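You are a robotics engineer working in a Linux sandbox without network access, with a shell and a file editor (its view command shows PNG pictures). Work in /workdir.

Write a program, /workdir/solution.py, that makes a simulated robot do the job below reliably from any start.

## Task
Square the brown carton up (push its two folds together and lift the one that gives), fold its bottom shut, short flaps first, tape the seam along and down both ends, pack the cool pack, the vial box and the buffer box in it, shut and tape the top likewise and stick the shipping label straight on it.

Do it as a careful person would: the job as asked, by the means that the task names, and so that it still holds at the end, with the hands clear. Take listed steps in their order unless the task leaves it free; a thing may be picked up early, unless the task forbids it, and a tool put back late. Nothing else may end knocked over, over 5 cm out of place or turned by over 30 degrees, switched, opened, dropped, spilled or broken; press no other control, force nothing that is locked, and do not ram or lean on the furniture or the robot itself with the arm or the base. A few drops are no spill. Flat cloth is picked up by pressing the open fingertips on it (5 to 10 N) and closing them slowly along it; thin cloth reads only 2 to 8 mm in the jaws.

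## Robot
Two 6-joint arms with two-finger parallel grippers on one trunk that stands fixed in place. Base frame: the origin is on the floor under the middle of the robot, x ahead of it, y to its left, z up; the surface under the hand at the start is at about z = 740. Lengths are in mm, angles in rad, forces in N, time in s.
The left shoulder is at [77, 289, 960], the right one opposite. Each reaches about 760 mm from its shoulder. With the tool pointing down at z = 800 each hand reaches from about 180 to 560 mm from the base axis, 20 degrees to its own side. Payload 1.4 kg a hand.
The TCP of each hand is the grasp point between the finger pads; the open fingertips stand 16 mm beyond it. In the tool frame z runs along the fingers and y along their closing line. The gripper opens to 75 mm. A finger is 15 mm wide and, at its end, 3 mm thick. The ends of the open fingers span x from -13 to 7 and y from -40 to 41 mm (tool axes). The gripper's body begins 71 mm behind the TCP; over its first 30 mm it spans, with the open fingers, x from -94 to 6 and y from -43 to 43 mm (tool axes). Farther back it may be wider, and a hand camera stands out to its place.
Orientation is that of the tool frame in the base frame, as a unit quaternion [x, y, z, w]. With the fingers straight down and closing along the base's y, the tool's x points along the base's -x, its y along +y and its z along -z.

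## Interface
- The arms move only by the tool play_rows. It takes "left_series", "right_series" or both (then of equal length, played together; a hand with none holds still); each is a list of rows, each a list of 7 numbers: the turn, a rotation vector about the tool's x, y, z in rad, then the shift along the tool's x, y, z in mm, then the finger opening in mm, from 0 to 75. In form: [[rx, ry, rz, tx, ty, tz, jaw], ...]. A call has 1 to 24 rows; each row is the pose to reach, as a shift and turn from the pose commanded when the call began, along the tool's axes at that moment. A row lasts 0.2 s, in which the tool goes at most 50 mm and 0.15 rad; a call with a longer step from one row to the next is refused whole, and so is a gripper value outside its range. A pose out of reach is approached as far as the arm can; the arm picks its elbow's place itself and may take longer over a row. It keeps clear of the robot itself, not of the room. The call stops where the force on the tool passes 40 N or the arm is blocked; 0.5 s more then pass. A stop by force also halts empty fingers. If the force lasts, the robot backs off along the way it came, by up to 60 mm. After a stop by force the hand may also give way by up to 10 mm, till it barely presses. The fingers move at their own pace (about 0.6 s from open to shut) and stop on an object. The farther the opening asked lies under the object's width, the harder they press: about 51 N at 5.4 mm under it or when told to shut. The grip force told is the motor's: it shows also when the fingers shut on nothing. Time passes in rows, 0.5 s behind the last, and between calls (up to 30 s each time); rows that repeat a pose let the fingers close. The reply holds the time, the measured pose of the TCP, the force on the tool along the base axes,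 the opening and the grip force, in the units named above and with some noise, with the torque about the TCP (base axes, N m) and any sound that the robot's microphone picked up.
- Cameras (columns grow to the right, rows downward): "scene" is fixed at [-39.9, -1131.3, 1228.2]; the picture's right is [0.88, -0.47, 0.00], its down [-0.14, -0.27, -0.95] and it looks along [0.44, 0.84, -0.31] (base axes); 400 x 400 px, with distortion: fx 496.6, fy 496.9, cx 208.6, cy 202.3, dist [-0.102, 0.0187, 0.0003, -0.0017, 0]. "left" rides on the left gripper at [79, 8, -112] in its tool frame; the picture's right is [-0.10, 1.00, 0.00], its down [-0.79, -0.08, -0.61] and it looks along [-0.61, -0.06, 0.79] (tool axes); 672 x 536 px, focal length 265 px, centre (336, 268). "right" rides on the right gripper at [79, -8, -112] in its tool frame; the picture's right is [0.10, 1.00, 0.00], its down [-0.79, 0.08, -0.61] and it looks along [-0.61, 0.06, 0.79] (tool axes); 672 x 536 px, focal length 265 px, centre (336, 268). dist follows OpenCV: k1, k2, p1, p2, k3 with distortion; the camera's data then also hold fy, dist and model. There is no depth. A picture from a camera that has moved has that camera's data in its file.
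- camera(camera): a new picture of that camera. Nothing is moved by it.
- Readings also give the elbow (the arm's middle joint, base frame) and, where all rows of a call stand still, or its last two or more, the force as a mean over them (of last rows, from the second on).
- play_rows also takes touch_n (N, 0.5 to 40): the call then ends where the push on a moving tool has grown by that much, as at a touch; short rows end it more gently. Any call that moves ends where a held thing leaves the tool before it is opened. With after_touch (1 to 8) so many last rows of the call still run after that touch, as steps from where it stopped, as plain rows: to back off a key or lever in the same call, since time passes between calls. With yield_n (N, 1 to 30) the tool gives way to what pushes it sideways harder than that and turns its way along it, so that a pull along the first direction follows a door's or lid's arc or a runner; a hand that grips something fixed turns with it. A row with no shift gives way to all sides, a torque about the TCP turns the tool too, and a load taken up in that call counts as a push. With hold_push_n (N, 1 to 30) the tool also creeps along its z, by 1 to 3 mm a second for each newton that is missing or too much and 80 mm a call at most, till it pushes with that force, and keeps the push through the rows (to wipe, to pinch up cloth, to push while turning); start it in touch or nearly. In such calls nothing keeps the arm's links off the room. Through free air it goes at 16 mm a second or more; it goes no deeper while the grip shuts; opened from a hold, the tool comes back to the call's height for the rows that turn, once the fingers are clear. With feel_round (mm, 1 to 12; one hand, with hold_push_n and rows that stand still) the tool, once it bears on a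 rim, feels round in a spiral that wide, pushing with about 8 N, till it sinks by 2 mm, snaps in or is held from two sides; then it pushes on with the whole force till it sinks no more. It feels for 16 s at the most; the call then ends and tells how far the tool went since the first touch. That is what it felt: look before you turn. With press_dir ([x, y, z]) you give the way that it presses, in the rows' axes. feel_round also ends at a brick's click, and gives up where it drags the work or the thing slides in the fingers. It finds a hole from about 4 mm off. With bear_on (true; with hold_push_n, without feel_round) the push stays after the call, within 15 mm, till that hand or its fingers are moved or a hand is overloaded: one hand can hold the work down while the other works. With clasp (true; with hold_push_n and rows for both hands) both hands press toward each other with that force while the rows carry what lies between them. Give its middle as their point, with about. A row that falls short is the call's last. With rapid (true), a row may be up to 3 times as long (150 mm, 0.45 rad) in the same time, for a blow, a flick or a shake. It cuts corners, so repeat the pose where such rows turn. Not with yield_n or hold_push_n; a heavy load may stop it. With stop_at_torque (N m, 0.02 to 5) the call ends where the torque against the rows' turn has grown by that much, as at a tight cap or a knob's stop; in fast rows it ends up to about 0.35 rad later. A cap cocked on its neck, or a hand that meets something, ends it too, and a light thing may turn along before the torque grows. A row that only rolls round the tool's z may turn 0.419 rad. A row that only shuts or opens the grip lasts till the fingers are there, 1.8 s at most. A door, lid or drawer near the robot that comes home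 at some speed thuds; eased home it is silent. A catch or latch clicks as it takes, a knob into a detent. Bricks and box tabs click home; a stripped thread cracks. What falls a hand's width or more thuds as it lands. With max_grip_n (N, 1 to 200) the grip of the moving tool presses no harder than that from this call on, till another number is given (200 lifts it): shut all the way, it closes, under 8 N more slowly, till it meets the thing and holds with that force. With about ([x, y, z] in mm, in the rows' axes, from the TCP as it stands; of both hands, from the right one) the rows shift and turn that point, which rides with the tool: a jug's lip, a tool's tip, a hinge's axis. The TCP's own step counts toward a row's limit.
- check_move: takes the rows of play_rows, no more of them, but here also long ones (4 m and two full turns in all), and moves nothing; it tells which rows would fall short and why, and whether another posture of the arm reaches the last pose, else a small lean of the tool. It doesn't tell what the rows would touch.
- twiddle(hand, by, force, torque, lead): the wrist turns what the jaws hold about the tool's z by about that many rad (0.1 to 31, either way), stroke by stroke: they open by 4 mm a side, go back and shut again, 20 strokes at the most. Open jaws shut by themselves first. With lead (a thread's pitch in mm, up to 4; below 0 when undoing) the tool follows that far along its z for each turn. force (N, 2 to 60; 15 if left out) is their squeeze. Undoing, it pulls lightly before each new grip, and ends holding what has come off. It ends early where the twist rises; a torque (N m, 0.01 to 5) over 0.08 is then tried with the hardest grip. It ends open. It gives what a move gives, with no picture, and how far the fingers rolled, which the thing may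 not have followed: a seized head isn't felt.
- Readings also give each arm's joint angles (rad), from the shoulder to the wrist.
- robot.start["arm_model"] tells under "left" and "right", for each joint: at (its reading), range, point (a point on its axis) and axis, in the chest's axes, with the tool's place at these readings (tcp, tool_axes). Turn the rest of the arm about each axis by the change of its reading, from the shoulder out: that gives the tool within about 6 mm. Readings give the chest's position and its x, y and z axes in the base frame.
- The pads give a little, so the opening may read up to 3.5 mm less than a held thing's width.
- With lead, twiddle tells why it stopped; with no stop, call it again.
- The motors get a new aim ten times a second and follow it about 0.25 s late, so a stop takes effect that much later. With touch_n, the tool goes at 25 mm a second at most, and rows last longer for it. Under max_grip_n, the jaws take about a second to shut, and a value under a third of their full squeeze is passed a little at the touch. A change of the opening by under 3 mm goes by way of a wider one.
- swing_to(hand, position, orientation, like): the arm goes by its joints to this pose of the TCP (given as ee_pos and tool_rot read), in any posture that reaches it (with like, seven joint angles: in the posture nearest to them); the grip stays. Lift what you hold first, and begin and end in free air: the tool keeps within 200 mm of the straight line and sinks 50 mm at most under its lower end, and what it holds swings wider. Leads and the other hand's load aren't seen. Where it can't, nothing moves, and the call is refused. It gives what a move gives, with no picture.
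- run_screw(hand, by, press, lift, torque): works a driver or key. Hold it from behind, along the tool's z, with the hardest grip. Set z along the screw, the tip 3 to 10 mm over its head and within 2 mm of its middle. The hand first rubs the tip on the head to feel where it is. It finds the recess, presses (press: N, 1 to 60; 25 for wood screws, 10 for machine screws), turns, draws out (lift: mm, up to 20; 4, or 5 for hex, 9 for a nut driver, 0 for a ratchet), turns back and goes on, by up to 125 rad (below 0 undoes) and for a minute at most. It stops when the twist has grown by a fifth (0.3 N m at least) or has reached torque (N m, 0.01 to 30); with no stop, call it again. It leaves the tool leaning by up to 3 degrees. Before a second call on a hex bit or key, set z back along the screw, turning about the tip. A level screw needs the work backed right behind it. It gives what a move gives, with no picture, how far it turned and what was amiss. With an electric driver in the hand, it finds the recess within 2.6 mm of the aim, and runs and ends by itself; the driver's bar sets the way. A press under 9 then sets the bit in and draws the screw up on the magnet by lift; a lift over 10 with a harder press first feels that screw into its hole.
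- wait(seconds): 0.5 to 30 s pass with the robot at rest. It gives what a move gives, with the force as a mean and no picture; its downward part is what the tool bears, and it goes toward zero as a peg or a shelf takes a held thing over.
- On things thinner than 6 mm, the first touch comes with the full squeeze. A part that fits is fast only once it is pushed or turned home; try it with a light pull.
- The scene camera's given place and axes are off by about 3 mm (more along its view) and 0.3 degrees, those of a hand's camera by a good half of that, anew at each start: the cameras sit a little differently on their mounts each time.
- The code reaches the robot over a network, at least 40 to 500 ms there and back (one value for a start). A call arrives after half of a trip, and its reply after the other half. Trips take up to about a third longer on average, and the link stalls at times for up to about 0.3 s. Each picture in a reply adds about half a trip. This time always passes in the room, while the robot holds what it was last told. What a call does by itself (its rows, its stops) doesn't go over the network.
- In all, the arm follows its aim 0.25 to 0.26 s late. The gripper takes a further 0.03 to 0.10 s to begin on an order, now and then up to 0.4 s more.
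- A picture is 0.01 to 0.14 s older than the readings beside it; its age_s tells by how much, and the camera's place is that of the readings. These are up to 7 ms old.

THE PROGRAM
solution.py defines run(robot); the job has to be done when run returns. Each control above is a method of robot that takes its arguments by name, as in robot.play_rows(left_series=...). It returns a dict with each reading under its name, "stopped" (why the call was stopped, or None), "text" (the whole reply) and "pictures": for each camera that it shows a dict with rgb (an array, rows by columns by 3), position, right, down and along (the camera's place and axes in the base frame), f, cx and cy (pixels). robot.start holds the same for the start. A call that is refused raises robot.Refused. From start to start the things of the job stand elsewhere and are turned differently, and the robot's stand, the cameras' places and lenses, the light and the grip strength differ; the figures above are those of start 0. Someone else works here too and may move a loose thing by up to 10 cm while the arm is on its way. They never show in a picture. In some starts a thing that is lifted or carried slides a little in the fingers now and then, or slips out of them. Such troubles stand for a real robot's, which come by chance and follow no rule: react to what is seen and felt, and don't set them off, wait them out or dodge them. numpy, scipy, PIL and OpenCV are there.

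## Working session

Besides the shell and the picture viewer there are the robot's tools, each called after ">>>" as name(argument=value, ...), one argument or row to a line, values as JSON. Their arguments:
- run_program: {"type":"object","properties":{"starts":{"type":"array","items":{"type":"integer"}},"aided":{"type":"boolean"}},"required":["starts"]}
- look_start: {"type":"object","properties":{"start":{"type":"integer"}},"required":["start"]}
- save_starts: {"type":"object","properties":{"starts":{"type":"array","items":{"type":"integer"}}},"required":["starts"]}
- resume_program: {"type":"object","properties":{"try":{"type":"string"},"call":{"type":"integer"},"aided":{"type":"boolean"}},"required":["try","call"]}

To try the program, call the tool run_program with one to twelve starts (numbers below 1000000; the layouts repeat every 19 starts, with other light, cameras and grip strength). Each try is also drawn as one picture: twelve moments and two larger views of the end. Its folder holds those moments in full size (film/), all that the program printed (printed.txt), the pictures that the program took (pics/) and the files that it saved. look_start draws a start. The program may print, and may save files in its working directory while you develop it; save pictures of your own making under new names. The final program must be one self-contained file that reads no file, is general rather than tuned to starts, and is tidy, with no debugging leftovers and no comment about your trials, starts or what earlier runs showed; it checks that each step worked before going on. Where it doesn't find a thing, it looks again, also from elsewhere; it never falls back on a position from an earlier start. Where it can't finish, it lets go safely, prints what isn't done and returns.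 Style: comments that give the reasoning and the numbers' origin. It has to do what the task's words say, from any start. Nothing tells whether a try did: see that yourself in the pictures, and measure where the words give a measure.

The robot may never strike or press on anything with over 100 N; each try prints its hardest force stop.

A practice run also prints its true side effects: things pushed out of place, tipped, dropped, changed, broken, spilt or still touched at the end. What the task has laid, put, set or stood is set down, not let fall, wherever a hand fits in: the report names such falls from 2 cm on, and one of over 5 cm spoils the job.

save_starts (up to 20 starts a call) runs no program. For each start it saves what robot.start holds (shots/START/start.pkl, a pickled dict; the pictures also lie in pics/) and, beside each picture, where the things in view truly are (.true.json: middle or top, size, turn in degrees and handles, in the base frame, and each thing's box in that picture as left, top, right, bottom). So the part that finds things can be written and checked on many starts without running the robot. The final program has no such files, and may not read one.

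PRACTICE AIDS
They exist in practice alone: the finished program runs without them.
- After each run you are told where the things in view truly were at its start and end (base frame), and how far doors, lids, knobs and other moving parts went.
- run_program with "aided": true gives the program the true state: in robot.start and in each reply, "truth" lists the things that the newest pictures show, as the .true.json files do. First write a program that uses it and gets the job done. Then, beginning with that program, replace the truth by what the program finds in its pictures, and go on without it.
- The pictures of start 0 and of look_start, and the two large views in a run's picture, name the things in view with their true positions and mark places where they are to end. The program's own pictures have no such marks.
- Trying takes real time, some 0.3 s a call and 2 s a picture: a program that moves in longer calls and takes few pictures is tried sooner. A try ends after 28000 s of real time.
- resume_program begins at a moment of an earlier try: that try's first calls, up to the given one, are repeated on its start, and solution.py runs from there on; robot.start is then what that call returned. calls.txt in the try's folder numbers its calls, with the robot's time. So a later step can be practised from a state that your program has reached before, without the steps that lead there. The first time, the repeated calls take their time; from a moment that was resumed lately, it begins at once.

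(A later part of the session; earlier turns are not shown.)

View /workdir/tmp/s0_scene.png

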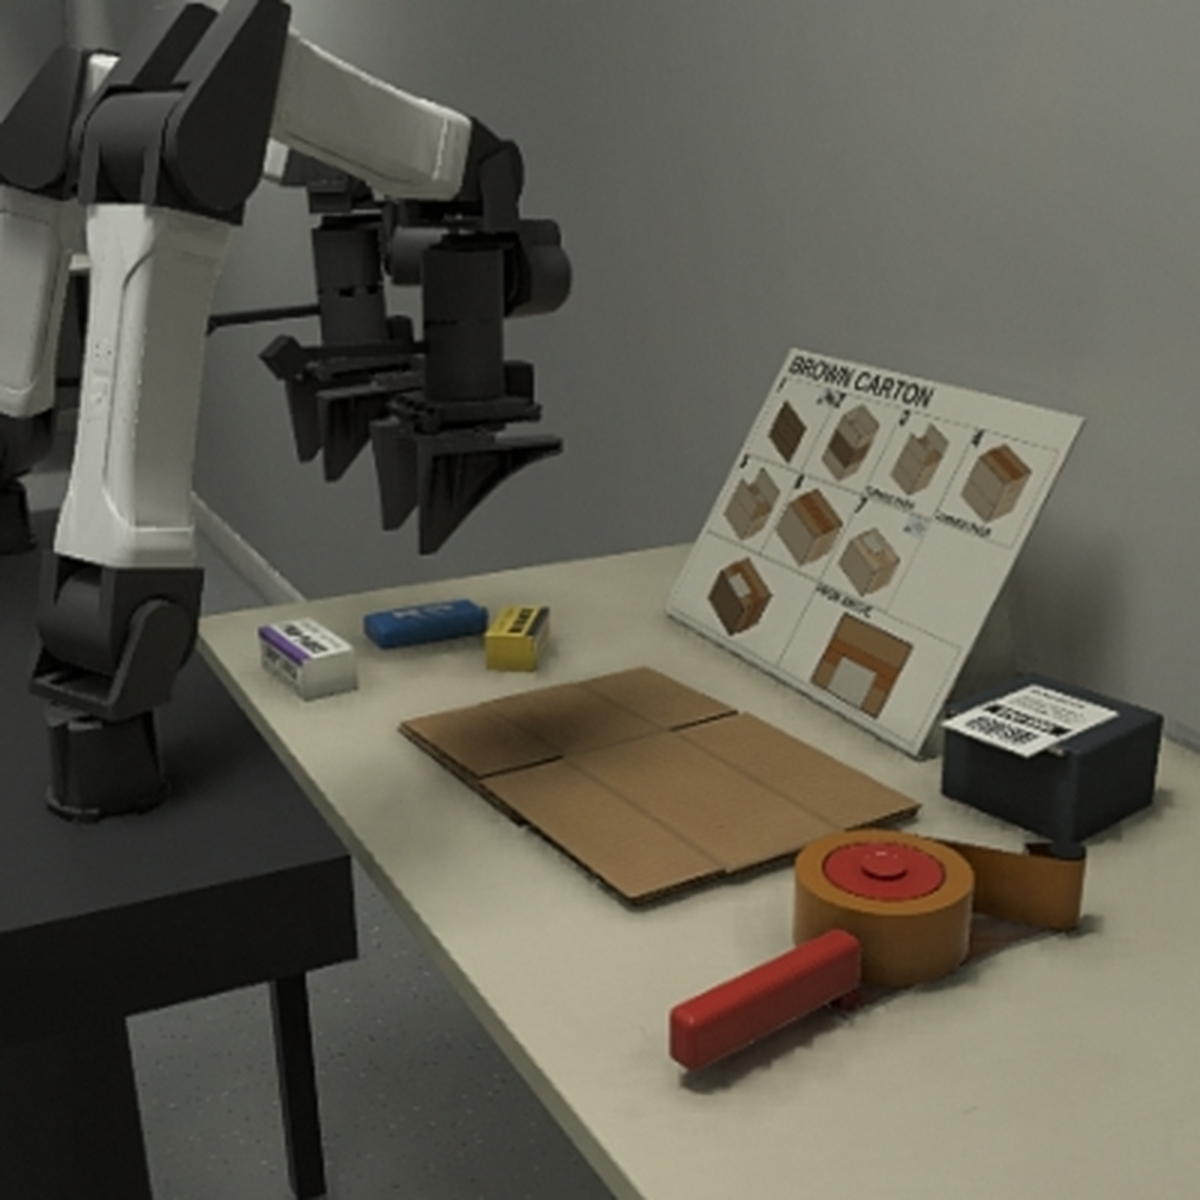

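View /workdir/tmp/all_scene.png

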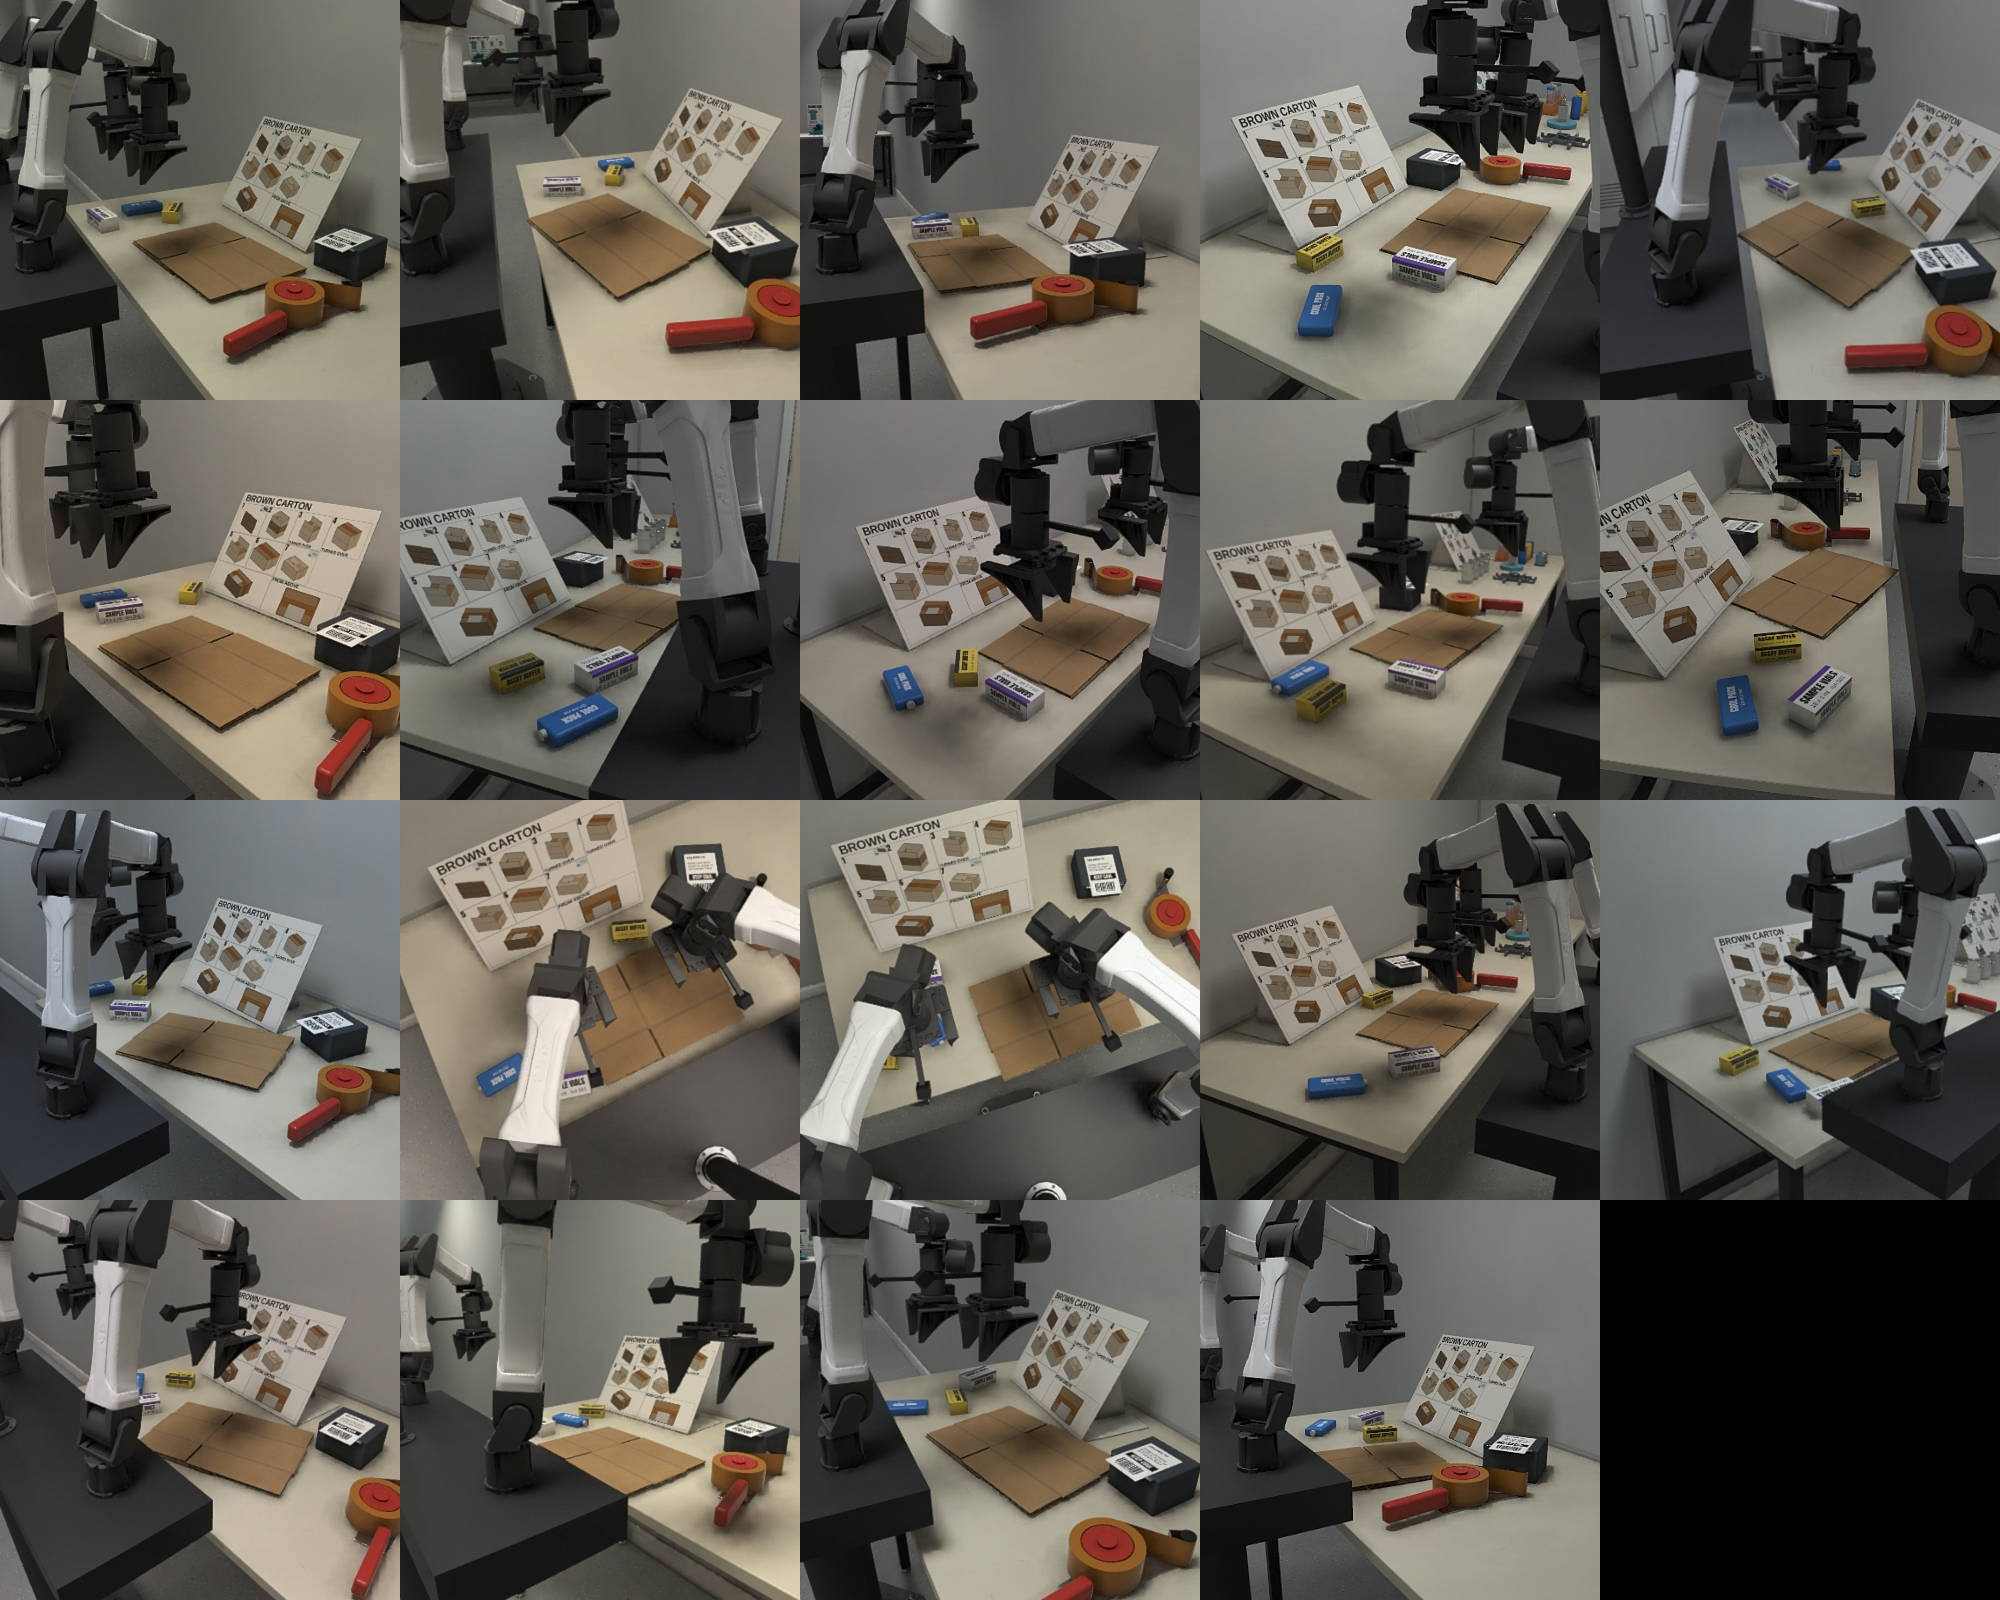

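```bash
cd /workdir; python3 -c "import mujoco; print(mujoco.__version__)"; python3 -c "
import json,glob,pickle
for i in range(19):
    d={}
    for c in ['scene','left','right']:
        for t in json.load(open(f'shots/{i}/pics/000_{c}.true.json'))['things']: d[t['name']]=t
    s=pickle.load(open(f'shots/{i}/start.pkl','rb'))
    print(i,s['left_ee_pos'],s['right_ee_pos'],s['chest position'],s['pictures']['scene']['position'])
    for n,t in d.items():
        if 'flap' in n or 'wall' in n: continue
        print('   ',n,t.get('centre',t.get('top')),t['size'],t['yaw'],t.get('foot_top_z'))
"
python3 -c "
from PIL import Image
for c in ['left','right']:
  ims=[Image.open(f'/workdir/shots/{i}/pics/000_{c}.png').resize((448,357)) for i in range(19)]
  W=Image.new('RGB',(448*4,357*5))
  for i,im in enumerate(ims): W.paste(im,((i%4)*448,(i//4)*357))
  W.save(f'/workdir/tmp/all_{c}.png')
"
```

```text
3.10.0
0 [315.1, 114.5, 955.5] [304.2, -138.7, 956.4] [-0.1, -0.2, 960.0] [  -39.9 -1131.3  1228.2]
    brown carton [466.0, -112.0, 742.0] [220.0, 101.0, 4.0] -85.0 [740.0, 743.0]
    cool pack [443.0, 202.0, 752.0] [122.0, 55.0, 24.0] 0.0 [740.0, 764.0]
    brown carton inside [422.0, -116.0, 818.0] [208.0, 138.0] -85.0 None
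    vial box [301.0, 139.0, 760.0] [105.0, 52.0, 40.0] 96.0 [740.0, 780.0]
    buffer box [496.0, 102.0, 758.0] [85.0, 46.0, 36.0] -125.0 [740.0, 776.0]
    shipping label [686.0, -386.0, 815.0] [76.0, 114.0, 0.0] -78.0 [814.0, 816.0]
1 [265.4, 463.1, 954.6] [297.6, -143.6, 1015.5] [0.2, 0.1, 960.1] [ 191.6 -800.1 1173.3]
    brown carton [388.0, -58.0, 742.0] [220.0, 101.0, 4.0] -71.0 [740.0, 743.0]
    cool pack [566.0, 289.0, 752.0] [122.0, 55.0, 24.0] 1.0 [740.0, 764.0]
    brown carton inside [345.0, -72.0, 818.0] [208.0, 138.0] -71.0 None
    vial box [351.0, 140.0, 760.0] [105.0, 52.0, 40.0] -13.0 [740.0, 780.0]
    buffer box [521.0, 178.0, 758.0] [85.0, 46.0, 36.0] -118.0 [740.0, 776.0]
    shipping label [612.0, -324.0, 815.0] [76.0, 114.0, 0.0] -90.0 [814.0, 816.0]
2 [278.1, 279.2, 1028.1] [268.6, -30.5, 956.7] [-0.1, 0.1, 960.0] [   52.5 -1056.9  1105.6]
    brown carton [365.0, 75.0, 742.0] [220.0, 101.0, 4.0] -90.0 [740.0, 743.0]
    cool pack [351.0, 405.0, 752.0] [122.0, 55.0, 24.0] 39.0 [740.0, 764.0]
    brown carton inside [320.0, 75.0, 818.0] [208.0, 138.0] -90.0 None
    vial box [320.0, 260.0, 760.0] [105.0, 52.0, 40.0] -2.0 [740.0, 780.0]
    buffer box [423.0, 245.0, 758.0] [85.0, 46.0, 36.0] -100.0 [740.0, 776.0]
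    shipping label [550.0, -225.0, 815.0] [76.0, 114.0, 0.0] -90.0 [814.0, 816.0]
3 [304.6, 135.2, 1000.0] [314.8, -111.5, 956.2] [0.0, 0.1, 959.8] [  64.4  769.5 1210. ]
    brown carton [415.0, -25.0, 742.0] [220.0, 101.0, 4.0] -90.0 [740.0, 743.0]
    cool pack [505.0, 304.0, 752.0] [122.0, 55.0, 24.0] -60.0 [740.0, 764.0]
    brown carton inside [370.0, -25.0, 818.0] [208.0, 138.0] -90.0 None
    vial box [415.0, 123.0, 760.0] [105.0, 52.0, 40.0] 2.0 [740.0, 780.0]
    buffer box [621.0, 170.0, 758.0] [85.0, 46.0, 36.0] -95.0 [740.0, 776.0]
    shipping label [600.0, -325.0, 815.0] [76.0, 114.0, 0.0] -90.0 [814.0, 816.0]
    red tape gun [439.0, -451.0, 769.0] [307.0, 125.0, 58.0] 10.0 [740.0, 798.0]
    label feeder [626.0, -325.0, 777.0] [120.0, 118.0, 75.0] -90.0 [740.0, 815.0]
4 [301.4, 144.0, 1022.1] [314.4, -108.7, 988.0] [0.1, -0.1, 959.9] [ 158.9 -772.4 1254.2]
    brown carton [328.0, -5.0, 742.0] [220.0, 101.0, 4.0] -59.0 [740.0, 743.0]
    cool pack [499.0, 390.0, 752.0] [122.0, 55.0, 24.0] -15.0 [740.0, 764.0]
    brown carton inside [290.0, -29.0, 818.0] [208.0, 138.0] -59.0 None
    vial box [318.0, 234.0, 760.0] [105.0, 52.0, 40.0] 121.0 [740.0, 780.0]
    buffer box [530.0, 56.0, 758.0] [85.0, 46.0, 36.0] 2.0 [740.0, 776.0]
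    shipping label [559.0, -269.0, 815.0] [76.0, 114.0, 0.0] -93.0 [814.0, 816.0]
5 [328.6, 221.1, 956.0] [258.3, -84.1, 987.6] [-0.0, 0.1, 960.3] [  -6.7 -658.7 1141.8]
    brown carton [450.0, -10.0, 742.0] [220.0, 101.0, 4.0] -88.0 [740.0, 743.0]
    cool pack [457.0, 330.0, 752.0] [122.0, 55.0, 24.0] -12.0 [740.0, 764.0]
    brown carton inside [405.0, -12.0, 818.0] [208.0, 138.0] -88.0 None
    vial box [437.0, 212.0, 760.0] [105.0, 52.0, 40.0] -17.0 [740.0, 780.0]
    buffer box [648.0, 206.0, 758.0] [85.0, 46.0, 36.0] -141.0 [740.0, 776.0]
    shipping label [650.0, -275.0, 815.0] [76.0, 114.0, 0.0] -90.0 [814.0, 816.0]
6 [269.6, 40.0, 998.9] [332.1, -211.0, 955.6] [-0.1, 0.1, 960.1] [  49.7  688.6 1135.7]
    brown carton [365.0, -142.0, 742.0] [220.0, 101.0, 4.0] -105.0 [740.0, 743.0]
    cool pack [276.0, 215.0, 752.0] [122.0, 55.0, 24.0] 59.0 [740.0, 764.0]
    brown carton inside [321.0, -131.0, 818.0] [208.0, 138.0] -105.0 None
    vial box [282.0, 71.0, 760.0] [105.0, 52.0, 40.0] 60.0 [740.0, 780.0]
    buffer box [427.0, 134.0, 758.0] [85.0, 46.0, 36.0] 61.0 [740.0, 776.0]
    shipping label [538.0, -436.0, 815.0] [76.0, 114.0, 0.0] -101.0 [814.0, 816.0]
    leaflet [640.0, -85.0, 873.0] [420.0, 193.0, 265.0] -98.0 [740.0, 1005.0]
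    red tape gun [337.0, -520.0, 769.0] [307.0, 125.0, 58.0] 0.0 [740.0, 798.0]
7 [290.4, 266.4, 981.1] [269.1, -52.3, 1000.6] [0.1, 0.0, 960.1] [ -41.4  777.1 1279.8]
    brown carton [415.0, 75.0, 742.0] [220.0, 101.0, 4.0] -90.0 [740.0, 743.0]
    cool pack [554.0, 380.0, 752.0] [122.0, 55.0, 24.0] 157.0 [740.0, 764.0]
    brown carton inside [370.0, 75.0, 818.0] [208.0, 138.0] -90.0 None
    vial box [370.0, 260.0, 760.0] [105.0, 52.0, 40.0] -2.0 [740.0, 780.0]
    buffer box [502.0, 255.0, 758.0] [85.0, 46.0, 36.0] -47.0 [740.0, 776.0]
    shipping label [600.0, -225.0, 815.0] [76.0, 114.0, 0.0] -90.0 [814.0, 816.0]
    red tape gun [439.0, -351.0, 769.0] [307.0, 125.0, 58.0] 10.0 [740.0, 798.0]
    label feeder [626.0, -225.0, 777.0] [120.0, 118.0, 75.0] -90.0 [740.0, 815.0]
8 [368.6, 283.3, 955.9] [261.1, -74.4, 991.8] [0.0, 0.1, 960.0] [  98.8  825.6 1120.2]
    brown carton [470.0, 58.0, 742.0] [220.0, 101.0, 4.0] -99.0 [740.0, 743.0]
    cool pack [601.0, 330.0, 752.0] [122.0, 55.0, 24.0] 84.0 [740.0, 764.0]
    brown carton inside [426.0, 65.0, 818.0] [208.0, 138.0] -99.0 None
    vial box [384.0, 228.0, 760.0] [105.0, 52.0, 40.0] -180.0 [740.0, 780.0]
    buffer box [500.0, 381.0, 758.0] [85.0, 46.0, 36.0] 89.0 [740.0, 776.0]
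    shipping label [642.0, -241.0, 815.0] [76.0, 114.0, 0.0] -82.0 [814.0, 816.0]
    red tape gun [427.0, -278.0, 769.0] [307.0, 125.0, 58.0] 12.0 [740.0, 798.0]
    leaflet [752.0, 152.0, 873.0] [420.0, 193.0, 265.0] -89.0 [740.0, 1005.0]
9 [297.7, 150.9, 1012.3] [283.0, -432.8, 1002.9] [-0.1, 0.1, 959.9] [ 260.1  829.3 1232.1]
    brown carton [383.0, -23.0, 742.0] [220.0, 101.0, 4.0] -117.0 [740.0, 743.0]
    cool pack [440.0, 337.0, 752.0] [122.0, 55.0, 24.0] -68.0 [740.0, 764.0]
    brown carton inside [343.0, -3.0, 818.0] [208.0, 138.0] -117.0 None
    vial box [306.0, 315.0, 760.0] [105.0, 52.0, 40.0] -119.0 [740.0, 780.0]
    buffer box [402.0, 186.0, 758.0] [85.0, 46.0, 36.0] -163.0 [740.0, 776.0]
    shipping label [600.0, -295.0, 815.0] [76.0, 114.0, 0.0] -101.0 [814.0, 816.0]
    red tape gun [383.0, -373.0, 769.0] [307.0, 125.0, 58.0] 5.0 [740.0, 798.0]
10 [354.8, 174.3, 956.0] [298.9, -149.0, 981.8] [-0.1, 0.0, 959.9] [-194.2 -943.9 1334.3]
    brown carton [467.0, -68.0, 742.0] [220.0, 101.0, 4.0] -68.0 [740.0, 743.0]
    cool pack [454.0, 350.0, 752.0] [122.0, 55.0, 24.0] 169.0 [740.0, 764.0]
    brown carton inside [426.0, -85.0, 818.0] [208.0, 138.0] -68.0 None
    vial box [449.0, 132.0, 760.0] [105.0, 52.0, 40.0] 132.0 [740.0, 780.0]
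    buffer box [587.0, 269.0, 758.0] [85.0, 46.0, 36.0] 32.0 [740.0, 776.0]
    shipping label [700.0, -329.0, 815.0] [76.0, 114.0, 0.0] -106.0 [814.0, 816.0]
11 [304.9, 128.0, 956.4] [308.7, -124.4, 955.4] [-0.0, 0.0, 959.9] [ 174.4  133.5 1764.3]
    brown carton [326.0, 18.0, 742.0] [220.0, 101.0, 4.0] -90.0 [740.0, 743.0]
    cool pack [325.0, 331.0, 752.0] [122.0, 55.0, 24.0] 95.0 [740.0, 764.0]
    brown carton inside [282.0, 18.0, 818.0] [208.0, 138.0] -90.0 None
    vial box [238.0, 208.0, 760.0] [105.0, 52.0, 40.0] -103.0 [740.0, 780.0]
    buffer box [509.0, -86.0, 758.0] [85.0, 46.0, 36.0] -110.0 [740.0, 776.0]
    shipping label [546.0, -297.0, 815.0] [76.0, 114.0, 0.0] -112.0 [814.0, 816.0]
    red tape gun [339.0, -401.0, 769.0] [307.0, 125.0, 58.0] 5.0 [740.0, 798.0]
    label feeder [570.0, -307.0, 777.0] [120.0, 118.0, 75.0] -112.0 [740.0, 815.0]
12 [311.8, 122.9, 955.6] [290.7, -163.1, 997.2] [0.1, 0.1, 959.9] [ 147.2   11.9 1758.5]
    brown carton [355.0, -95.0, 742.0] [220.0, 101.0, 4.0] -86.0 [740.0, 743.0]
    cool pack [411.0, 135.0, 752.0] [122.0, 55.0, 24.0] -164.0 [740.0, 764.0]
    brown carton inside [310.0, -98.0, 818.0] [208.0, 138.0] -86.0 None
    vial box [534.0, 123.0, 760.0] [105.0, 52.0, 40.0] 83.0 [740.0, 780.0]
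    buffer box [374.0, 248.0, 758.0] [85.0, 46.0, 36.0] -18.0 [740.0, 776.0]
    shipping label [635.0, -395.0, 815.0] [76.0, 114.0, 0.0] -101.0 [814.0, 816.0]
    leaflet [728.0, 0.0, 873.0] [420.0, 193.0, 265.0] -91.0 [740.0, 1005.0]
13 [309.1, 123.7, 956.0] [356.0, -170.7, 956.4] [-0.0, -0.0, 960.1] [ -29.1 1032.4 1283.3]
    brown carton [487.0, -41.0, 742.0] [220.0, 101.0, 4.0] -93.0 [740.0, 743.0]
    cool pack [504.0, 305.0, 752.0] [122.0, 55.0, 24.0] -142.0 [740.0, 764.0]
    brown carton inside [442.0, -39.0, 818.0] [208.0, 138.0] -93.0 None
    vial box [403.0, 155.0, 760.0] [105.0, 52.0, 40.0] -135.0 [740.0, 780.0]
    buffer box [676.0, -153.0, 758.0] [85.0, 46.0, 36.0] 75.0 [740.0, 776.0]
    shipping label [697.0, -350.0, 815.0] [76.0, 114.0, 0.0] -123.0 [814.0, 816.0]
    red tape gun [486.0, -410.0, 769.0] [307.0, 125.0, 58.0] 8.0 [740.0, 798.0]
    label feeder [719.0, -365.0, 777.0] [120.0, 118.0, 75.0] -123.0 [740.0, 815.0]
14 [265.3, 289.4, 977.5] [272.4, 1.9, 956.4] [0.2, 0.2, 959.8] [-352.3  933.2 1267.7]
    brown carton [445.0, 120.0, 742.0] [220.0, 101.0, 4.0] -88.0 [740.0, 743.0]
    cool pack [386.0, 321.0, 752.0] [122.0, 55.0, 24.0] -14.0 [740.0, 764.0]
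    brown carton inside [400.0, 118.0, 818.0] [208.0, 138.0] -88.0 None
    vial box [267.0, 296.0, 760.0] [105.0, 52.0, 40.0] 81.0 [740.0, 780.0]
    buffer box [544.0, 335.0, 758.0] [85.0, 46.0, 36.0] 97.0 [740.0, 776.0]
    shipping label [493.0, -216.0, 815.0] [76.0, 114.0, 0.0] -111.0 [814.0, 816.0]
    label feeder [517.0, -225.0, 777.0] [120.0, 118.0, 75.0] -111.0 [740.0, 815.0]
15 [291.1, 415.3, 953.3] [338.2, -202.6, 955.9] [-0.1, -0.0, 959.9] [-115.5 -748.7 1248.3]
    brown carton [372.0, -136.0, 742.0] [220.0, 101.0, 4.0] -69.0 [740.0, 743.0]
    cool pack [387.0, 201.0, 752.0] [122.0, 55.0, 24.0] -125.0 [740.0, 764.0]
    brown carton inside [330.0, -152.0, 818.0] [208.0, 138.0] -69.0 None
    vial box [321.0, 57.0, 760.0] [105.0, 52.0, 40.0] -23.0 [740.0, 780.0]
    buffer box [508.0, 124.0, 758.0] [85.0, 46.0, 36.0] 127.0 [740.0, 776.0]
    shipping label [568.0, -421.0, 815.0] [76.0, 114.0, 0.0] -88.0 [814.0, 816.0]
    label feeder [594.0, -420.0, 777.0] [120.0, 118.0, 75.0] -88.0 [740.0, 815.0]
16 [260.5, 470.2, 955.4] [265.4, -456.0, 993.2] [-0.1, 0.1, 960.0] [-126.7 -735.5 1085.4]
    brown carton [427.0, -33.0, 742.0] [220.0, 101.0, 4.0] -91.0 [740.0, 743.0]
    cool pack [492.0, 188.0, 752.0] [122.0, 55.0, 24.0] -75.0 [740.0, 764.0]
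    brown carton inside [383.0, -31.0, 818.0] [208.0, 138.0] -91.0 None
    vial box [369.0, 183.0, 760.0] [105.0, 52.0, 40.0] 97.0 [740.0, 780.0]
    buffer box [597.0, 214.0, 758.0] [85.0, 46.0, 36.0] -46.0 [740.0, 776.0]
    shipping label [680.0, -328.0, 815.0] [76.0, 114.0, 0.0] -94.0 [814.0, 816.0]
    red tape gun [480.0, -413.0, 769.0] [307.0, 125.0, 58.0] 14.0 [740.0, 798.0]
17 [272.1, 33.8, 956.3] [305.9, -248.4, 996.8] [0.0, -0.0, 960.0] [  55.  -911.4 1212.7]
    brown carton [393.0, -149.0, 742.0] [220.0, 101.0, 4.0] -77.0 [740.0, 743.0]
    cool pack [232.0, 78.0, 752.0] [122.0, 55.0, 24.0] 159.0 [740.0, 764.0]
    brown carton inside [350.0, -159.0, 818.0] [208.0, 138.0] -77.0 None
    vial box [474.0, 169.0, 760.0] [105.0, 52.0, 40.0] 21.0 [740.0, 780.0]
    buffer box [362.0, 43.0, 758.0] [85.0, 46.0, 36.0] -100.0 [740.0, 776.0]
    shipping label [538.0, -459.0, 815.0] [76.0, 114.0, 0.0] -87.0 [814.0, 816.0]
18 [269.4, 457.0, 998.6] [312.4, -114.7, 987.4] [0.2, 0.1, 959.8] [ -118.3 -1068.7  1128. ]
    cool pack [370.0, 245.0, 752.0] [122.0, 55.0, 24.0] -133.0 [740.0, 764.0]
    brown carton inside [424.0, -61.0, 818.0] [208.0, 138.0] 173.0 None
    vial box [511.0, 230.0, 760.0] [105.0, 52.0, 40.0] -157.0 [740.0, 780.0]
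    buffer box [479.0, 85.0, 758.0] [85.0, 46.0, 36.0] 167.0 [740.0, 776.0]
    shipping label [596.0, -311.0, 815.0] [76.0, 114.0, 0.0] -57.0 [814.0, 816.0]
    red tape gun [391.0, -361.0, 769.0] [307.0, 125.0, 58.0] 4.0 [740.0, 798.0]
```

View /workdir/tmp/all_right.png

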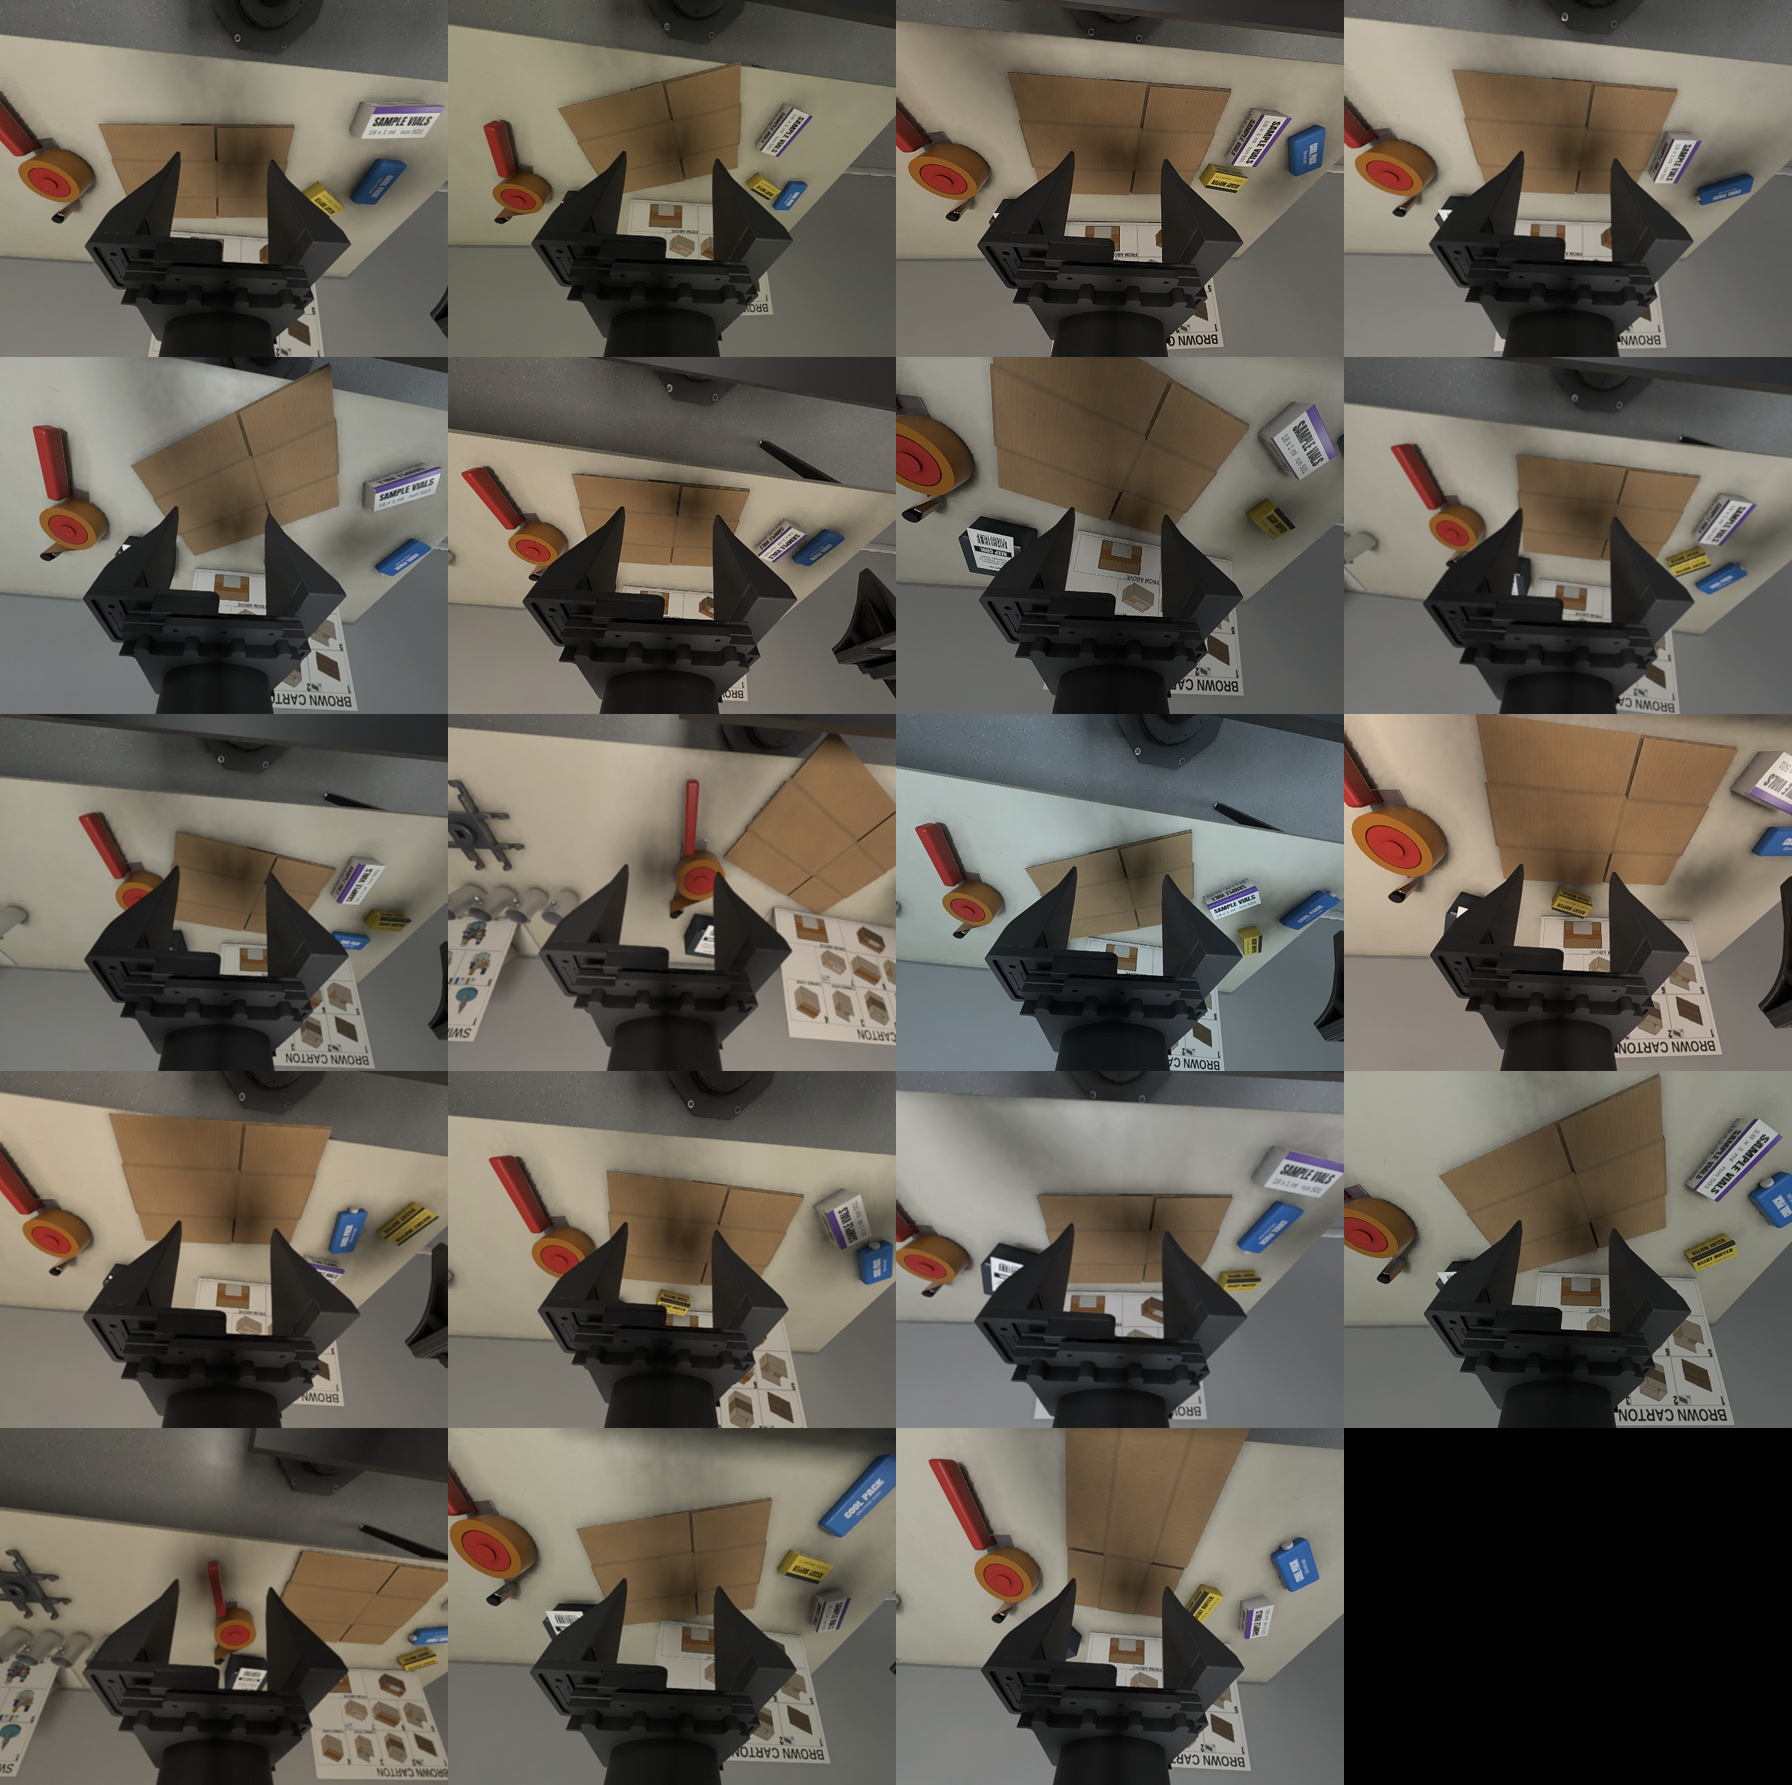

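```bash
cd /workdir; mkdir -p dev; cat > dev/kin0.py <<'EOF'
import pickle, numpy as np
from scipy.spatial.transform import Rotation as Rot
np.set_printoptions(precision=3,suppress=True,linewidth=150)
def zero(m):
    # un-turn the joints to get the zero configuration
    P=[np.array(p,float) for p in m['point']];A=[np.array(a,float) for a in m['axis']]
    tcp=np.array(m['tcp']);R=np.array(m['tool_axes']).T
    for j in [0,1,3,4,5,6]:
        Q=Rot.from_rotvec(-m['at'][j]*A[j]/np.linalg.norm(A[j])).as_matrix()
        for k in range(j+1,7):
            P[k]=P[j]+Q@(P[k]-P[j]);A[k]=Q@A[k]
        tcp=P[j]+Q@(tcp-P[j]);R=Q@R
    return P,A,tcp,R
for i in (0,1,9):
    s=pickle.load(open(f'shots/{i}/start.pkl','rb'))
    for h in ('left','right'):
        P,A,t,R=zero(s['arm_model'][h])
        print(i,h)
        for p,a in zip(P,A): print('  ',p,a)
        print(t);print(R)
EOF
python3 dev/kin0.py
```

```text
0 left
   [ 60.  300.  -40.9] [ 0.  0. -1.]
   [ 79.949 299.977  -0.   ] [0. 1. 0.]
   [ 79.949 299.977  -0.   ] [0. 0. 0.]
   [ 79.998 299.927 263.991] [0. 1. 0.]
   [ 19.96  299.987 509.023] [ 0.  1. -0.]
   [-19.549 300.027 583.003] [-1.  0. -0.]
   [ 19.947 264.703 582.986] [0. 1. 0.]
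[ 63.939 133.663 583.051]
[[ 1.  0. -0.]
 [-0.  0. -1.]
 [ 0.  1. -0.]]
0 right
   [  60.  -300.   -40.9] [0. 0. 1.]
   [  80.008 -300.018    0.   ] [-0.  1.  0.]
   [  80.008 -300.018    0.   ] [0. 0. 0.]
   [  79.999 -299.956  263.977] [-0.  1.  0.]
   [  20.005 -299.953  509.053] [-0.  1. -0.]
   [ -19.45  -300.     582.977] [ 1. -0. -0.]
   [  20.042 -264.617  583.005] [ 0.  1. -0.]
[  64.104 -133.663  583.003]
[[ 1. -0.  0.]
 [-0. -0.  1.]
 [-0. -1. -0.]]
1 left
   [ 60.  300.  -40.9] [ 0.  0. -1.]
   [ 79.972 299.963   0.   ] [-0.  1.  0.]
   [ 79.972 299.963   0.   ] [0. 0. 0.]
   [ 79.98  300.004 264.005] [-0.  1. -0.]
   [ 19.97  299.953 508.962] [-0.  1.  0.]
   [-19.603 299.971 582.988] [-1. -0.  0.]
   [ 19.879 264.692 583.012] [-0.  1. -0.]
[ 63.942 133.664 582.972]
[[ 1.  0.  0.]
 [ 0.  0. -1.]
 [-0.  1.  0.]]
1 right
   [  60.  -300.   -40.9] [0. 0. 1.]
   [  80.008 -299.955    0.   ] [0. 1. 0.]
   [  80.008 -299.955    0.   ] [0. 0. 0.]
   [  79.99  -299.938  263.975] [ 0.  1. -0.]
   [  20.007 -299.995  508.958] [0. 1. 0.]
   [ -19.464 -300.016  582.975] [ 1. -0. -0.]
   [  19.966 -264.714  583.003] [0. 1. 0.]
[  63.973 -133.757  582.909]
[[ 1. -0.  0.]
 [-0. -0.  1.]
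 [-0. -1.  0.]]
9 left
   [ 60.  300.  -40.9] [ 0.  0. -1.]
   [ 79.994 299.987  -0.   ] [0. 1. 0.]
   [ 79.994 299.987  -0.   ] [0. 0. 0.]
   [ 80.018 300.014 264.051] [ 0.  1. -0.]
   [ 20.092 299.987 509.024] [ 0.  1. -0.]
   [-19.438 300.055 582.946] [-1.  0. -0.]
   [ 20.114 264.671 582.878] [ 0.  1. -0.]
[ 64.02  133.736 582.925]
[[ 1.  0. -0.]
 [-0.  0. -1.]
 [-0.  1.  0.]]
9 right
   [  60.  -300.   -40.9] [0. 0. 1.]
   [  80.036 -299.98     0.   ] [-0.  1.  0.]
   [  80.036 -299.98     0.   ] [0. 0. 0.]
   [  79.986 -299.965  263.978] [-0.  1. -0.]
   [  19.919 -299.939  508.971] [-0.  1.  0.]
   [ -19.639 -300.04   583.003] [1. 0. 0.]
   [  19.926 -264.768  583.01 ] [-0.  1.  0.]
[  63.863 -133.772  583.009]
[[ 1.  0. -0.]
 [ 0.  0.  1.]
 [ 0. -1.  0.]]
```

>>> look_start(
  start=3,
)

```text
t: 0.0
left_ee_pos: [304.6, 135.2, 1000.0]
left_tool_rot: [0.001, 1.0, -0.005, 0.002]
left_ft_force: [0.2, 0.4, 0.1]
left_ft_torque: [0.0, 0.0, 0.03]
left_width: 75.0
left_grip_force: 0.0
left_joint angles: [0.515, 0.227, 0.0, 1.492, 1.414, 1.564, 0.513]
left_elbow: [130.8, 258.4, 1216.9]
right_ee_pos: [314.8, -111.5, 956.2]
right_tool_rot: [-0.003, 1.0, -0.001, 0.004]
right_ft_force: [0.3, 0.4, -0.1]
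right_ft_torque: [0.01, -0.03, 0.02]
right_width: 74.8
right_grip_force: 0.0
right_joint angles: [0.565, 0.309, 0.0, 1.56, 1.267, 1.576, 0.56]
right_elbow: [145.4, -244.0, 1213.3]
chest position: [0.0, 0.1, 959.8]
chest axes: [[1.0, 0.0, 0.0], [0.0, 1.0, 0.0], [0.0, 0.0, 1.0]]
pictures: runs/002_start3/pics/000_scene.png, runs/002_start3/pics/000_right.png, runs/002_start3/pics/000_left.png
```

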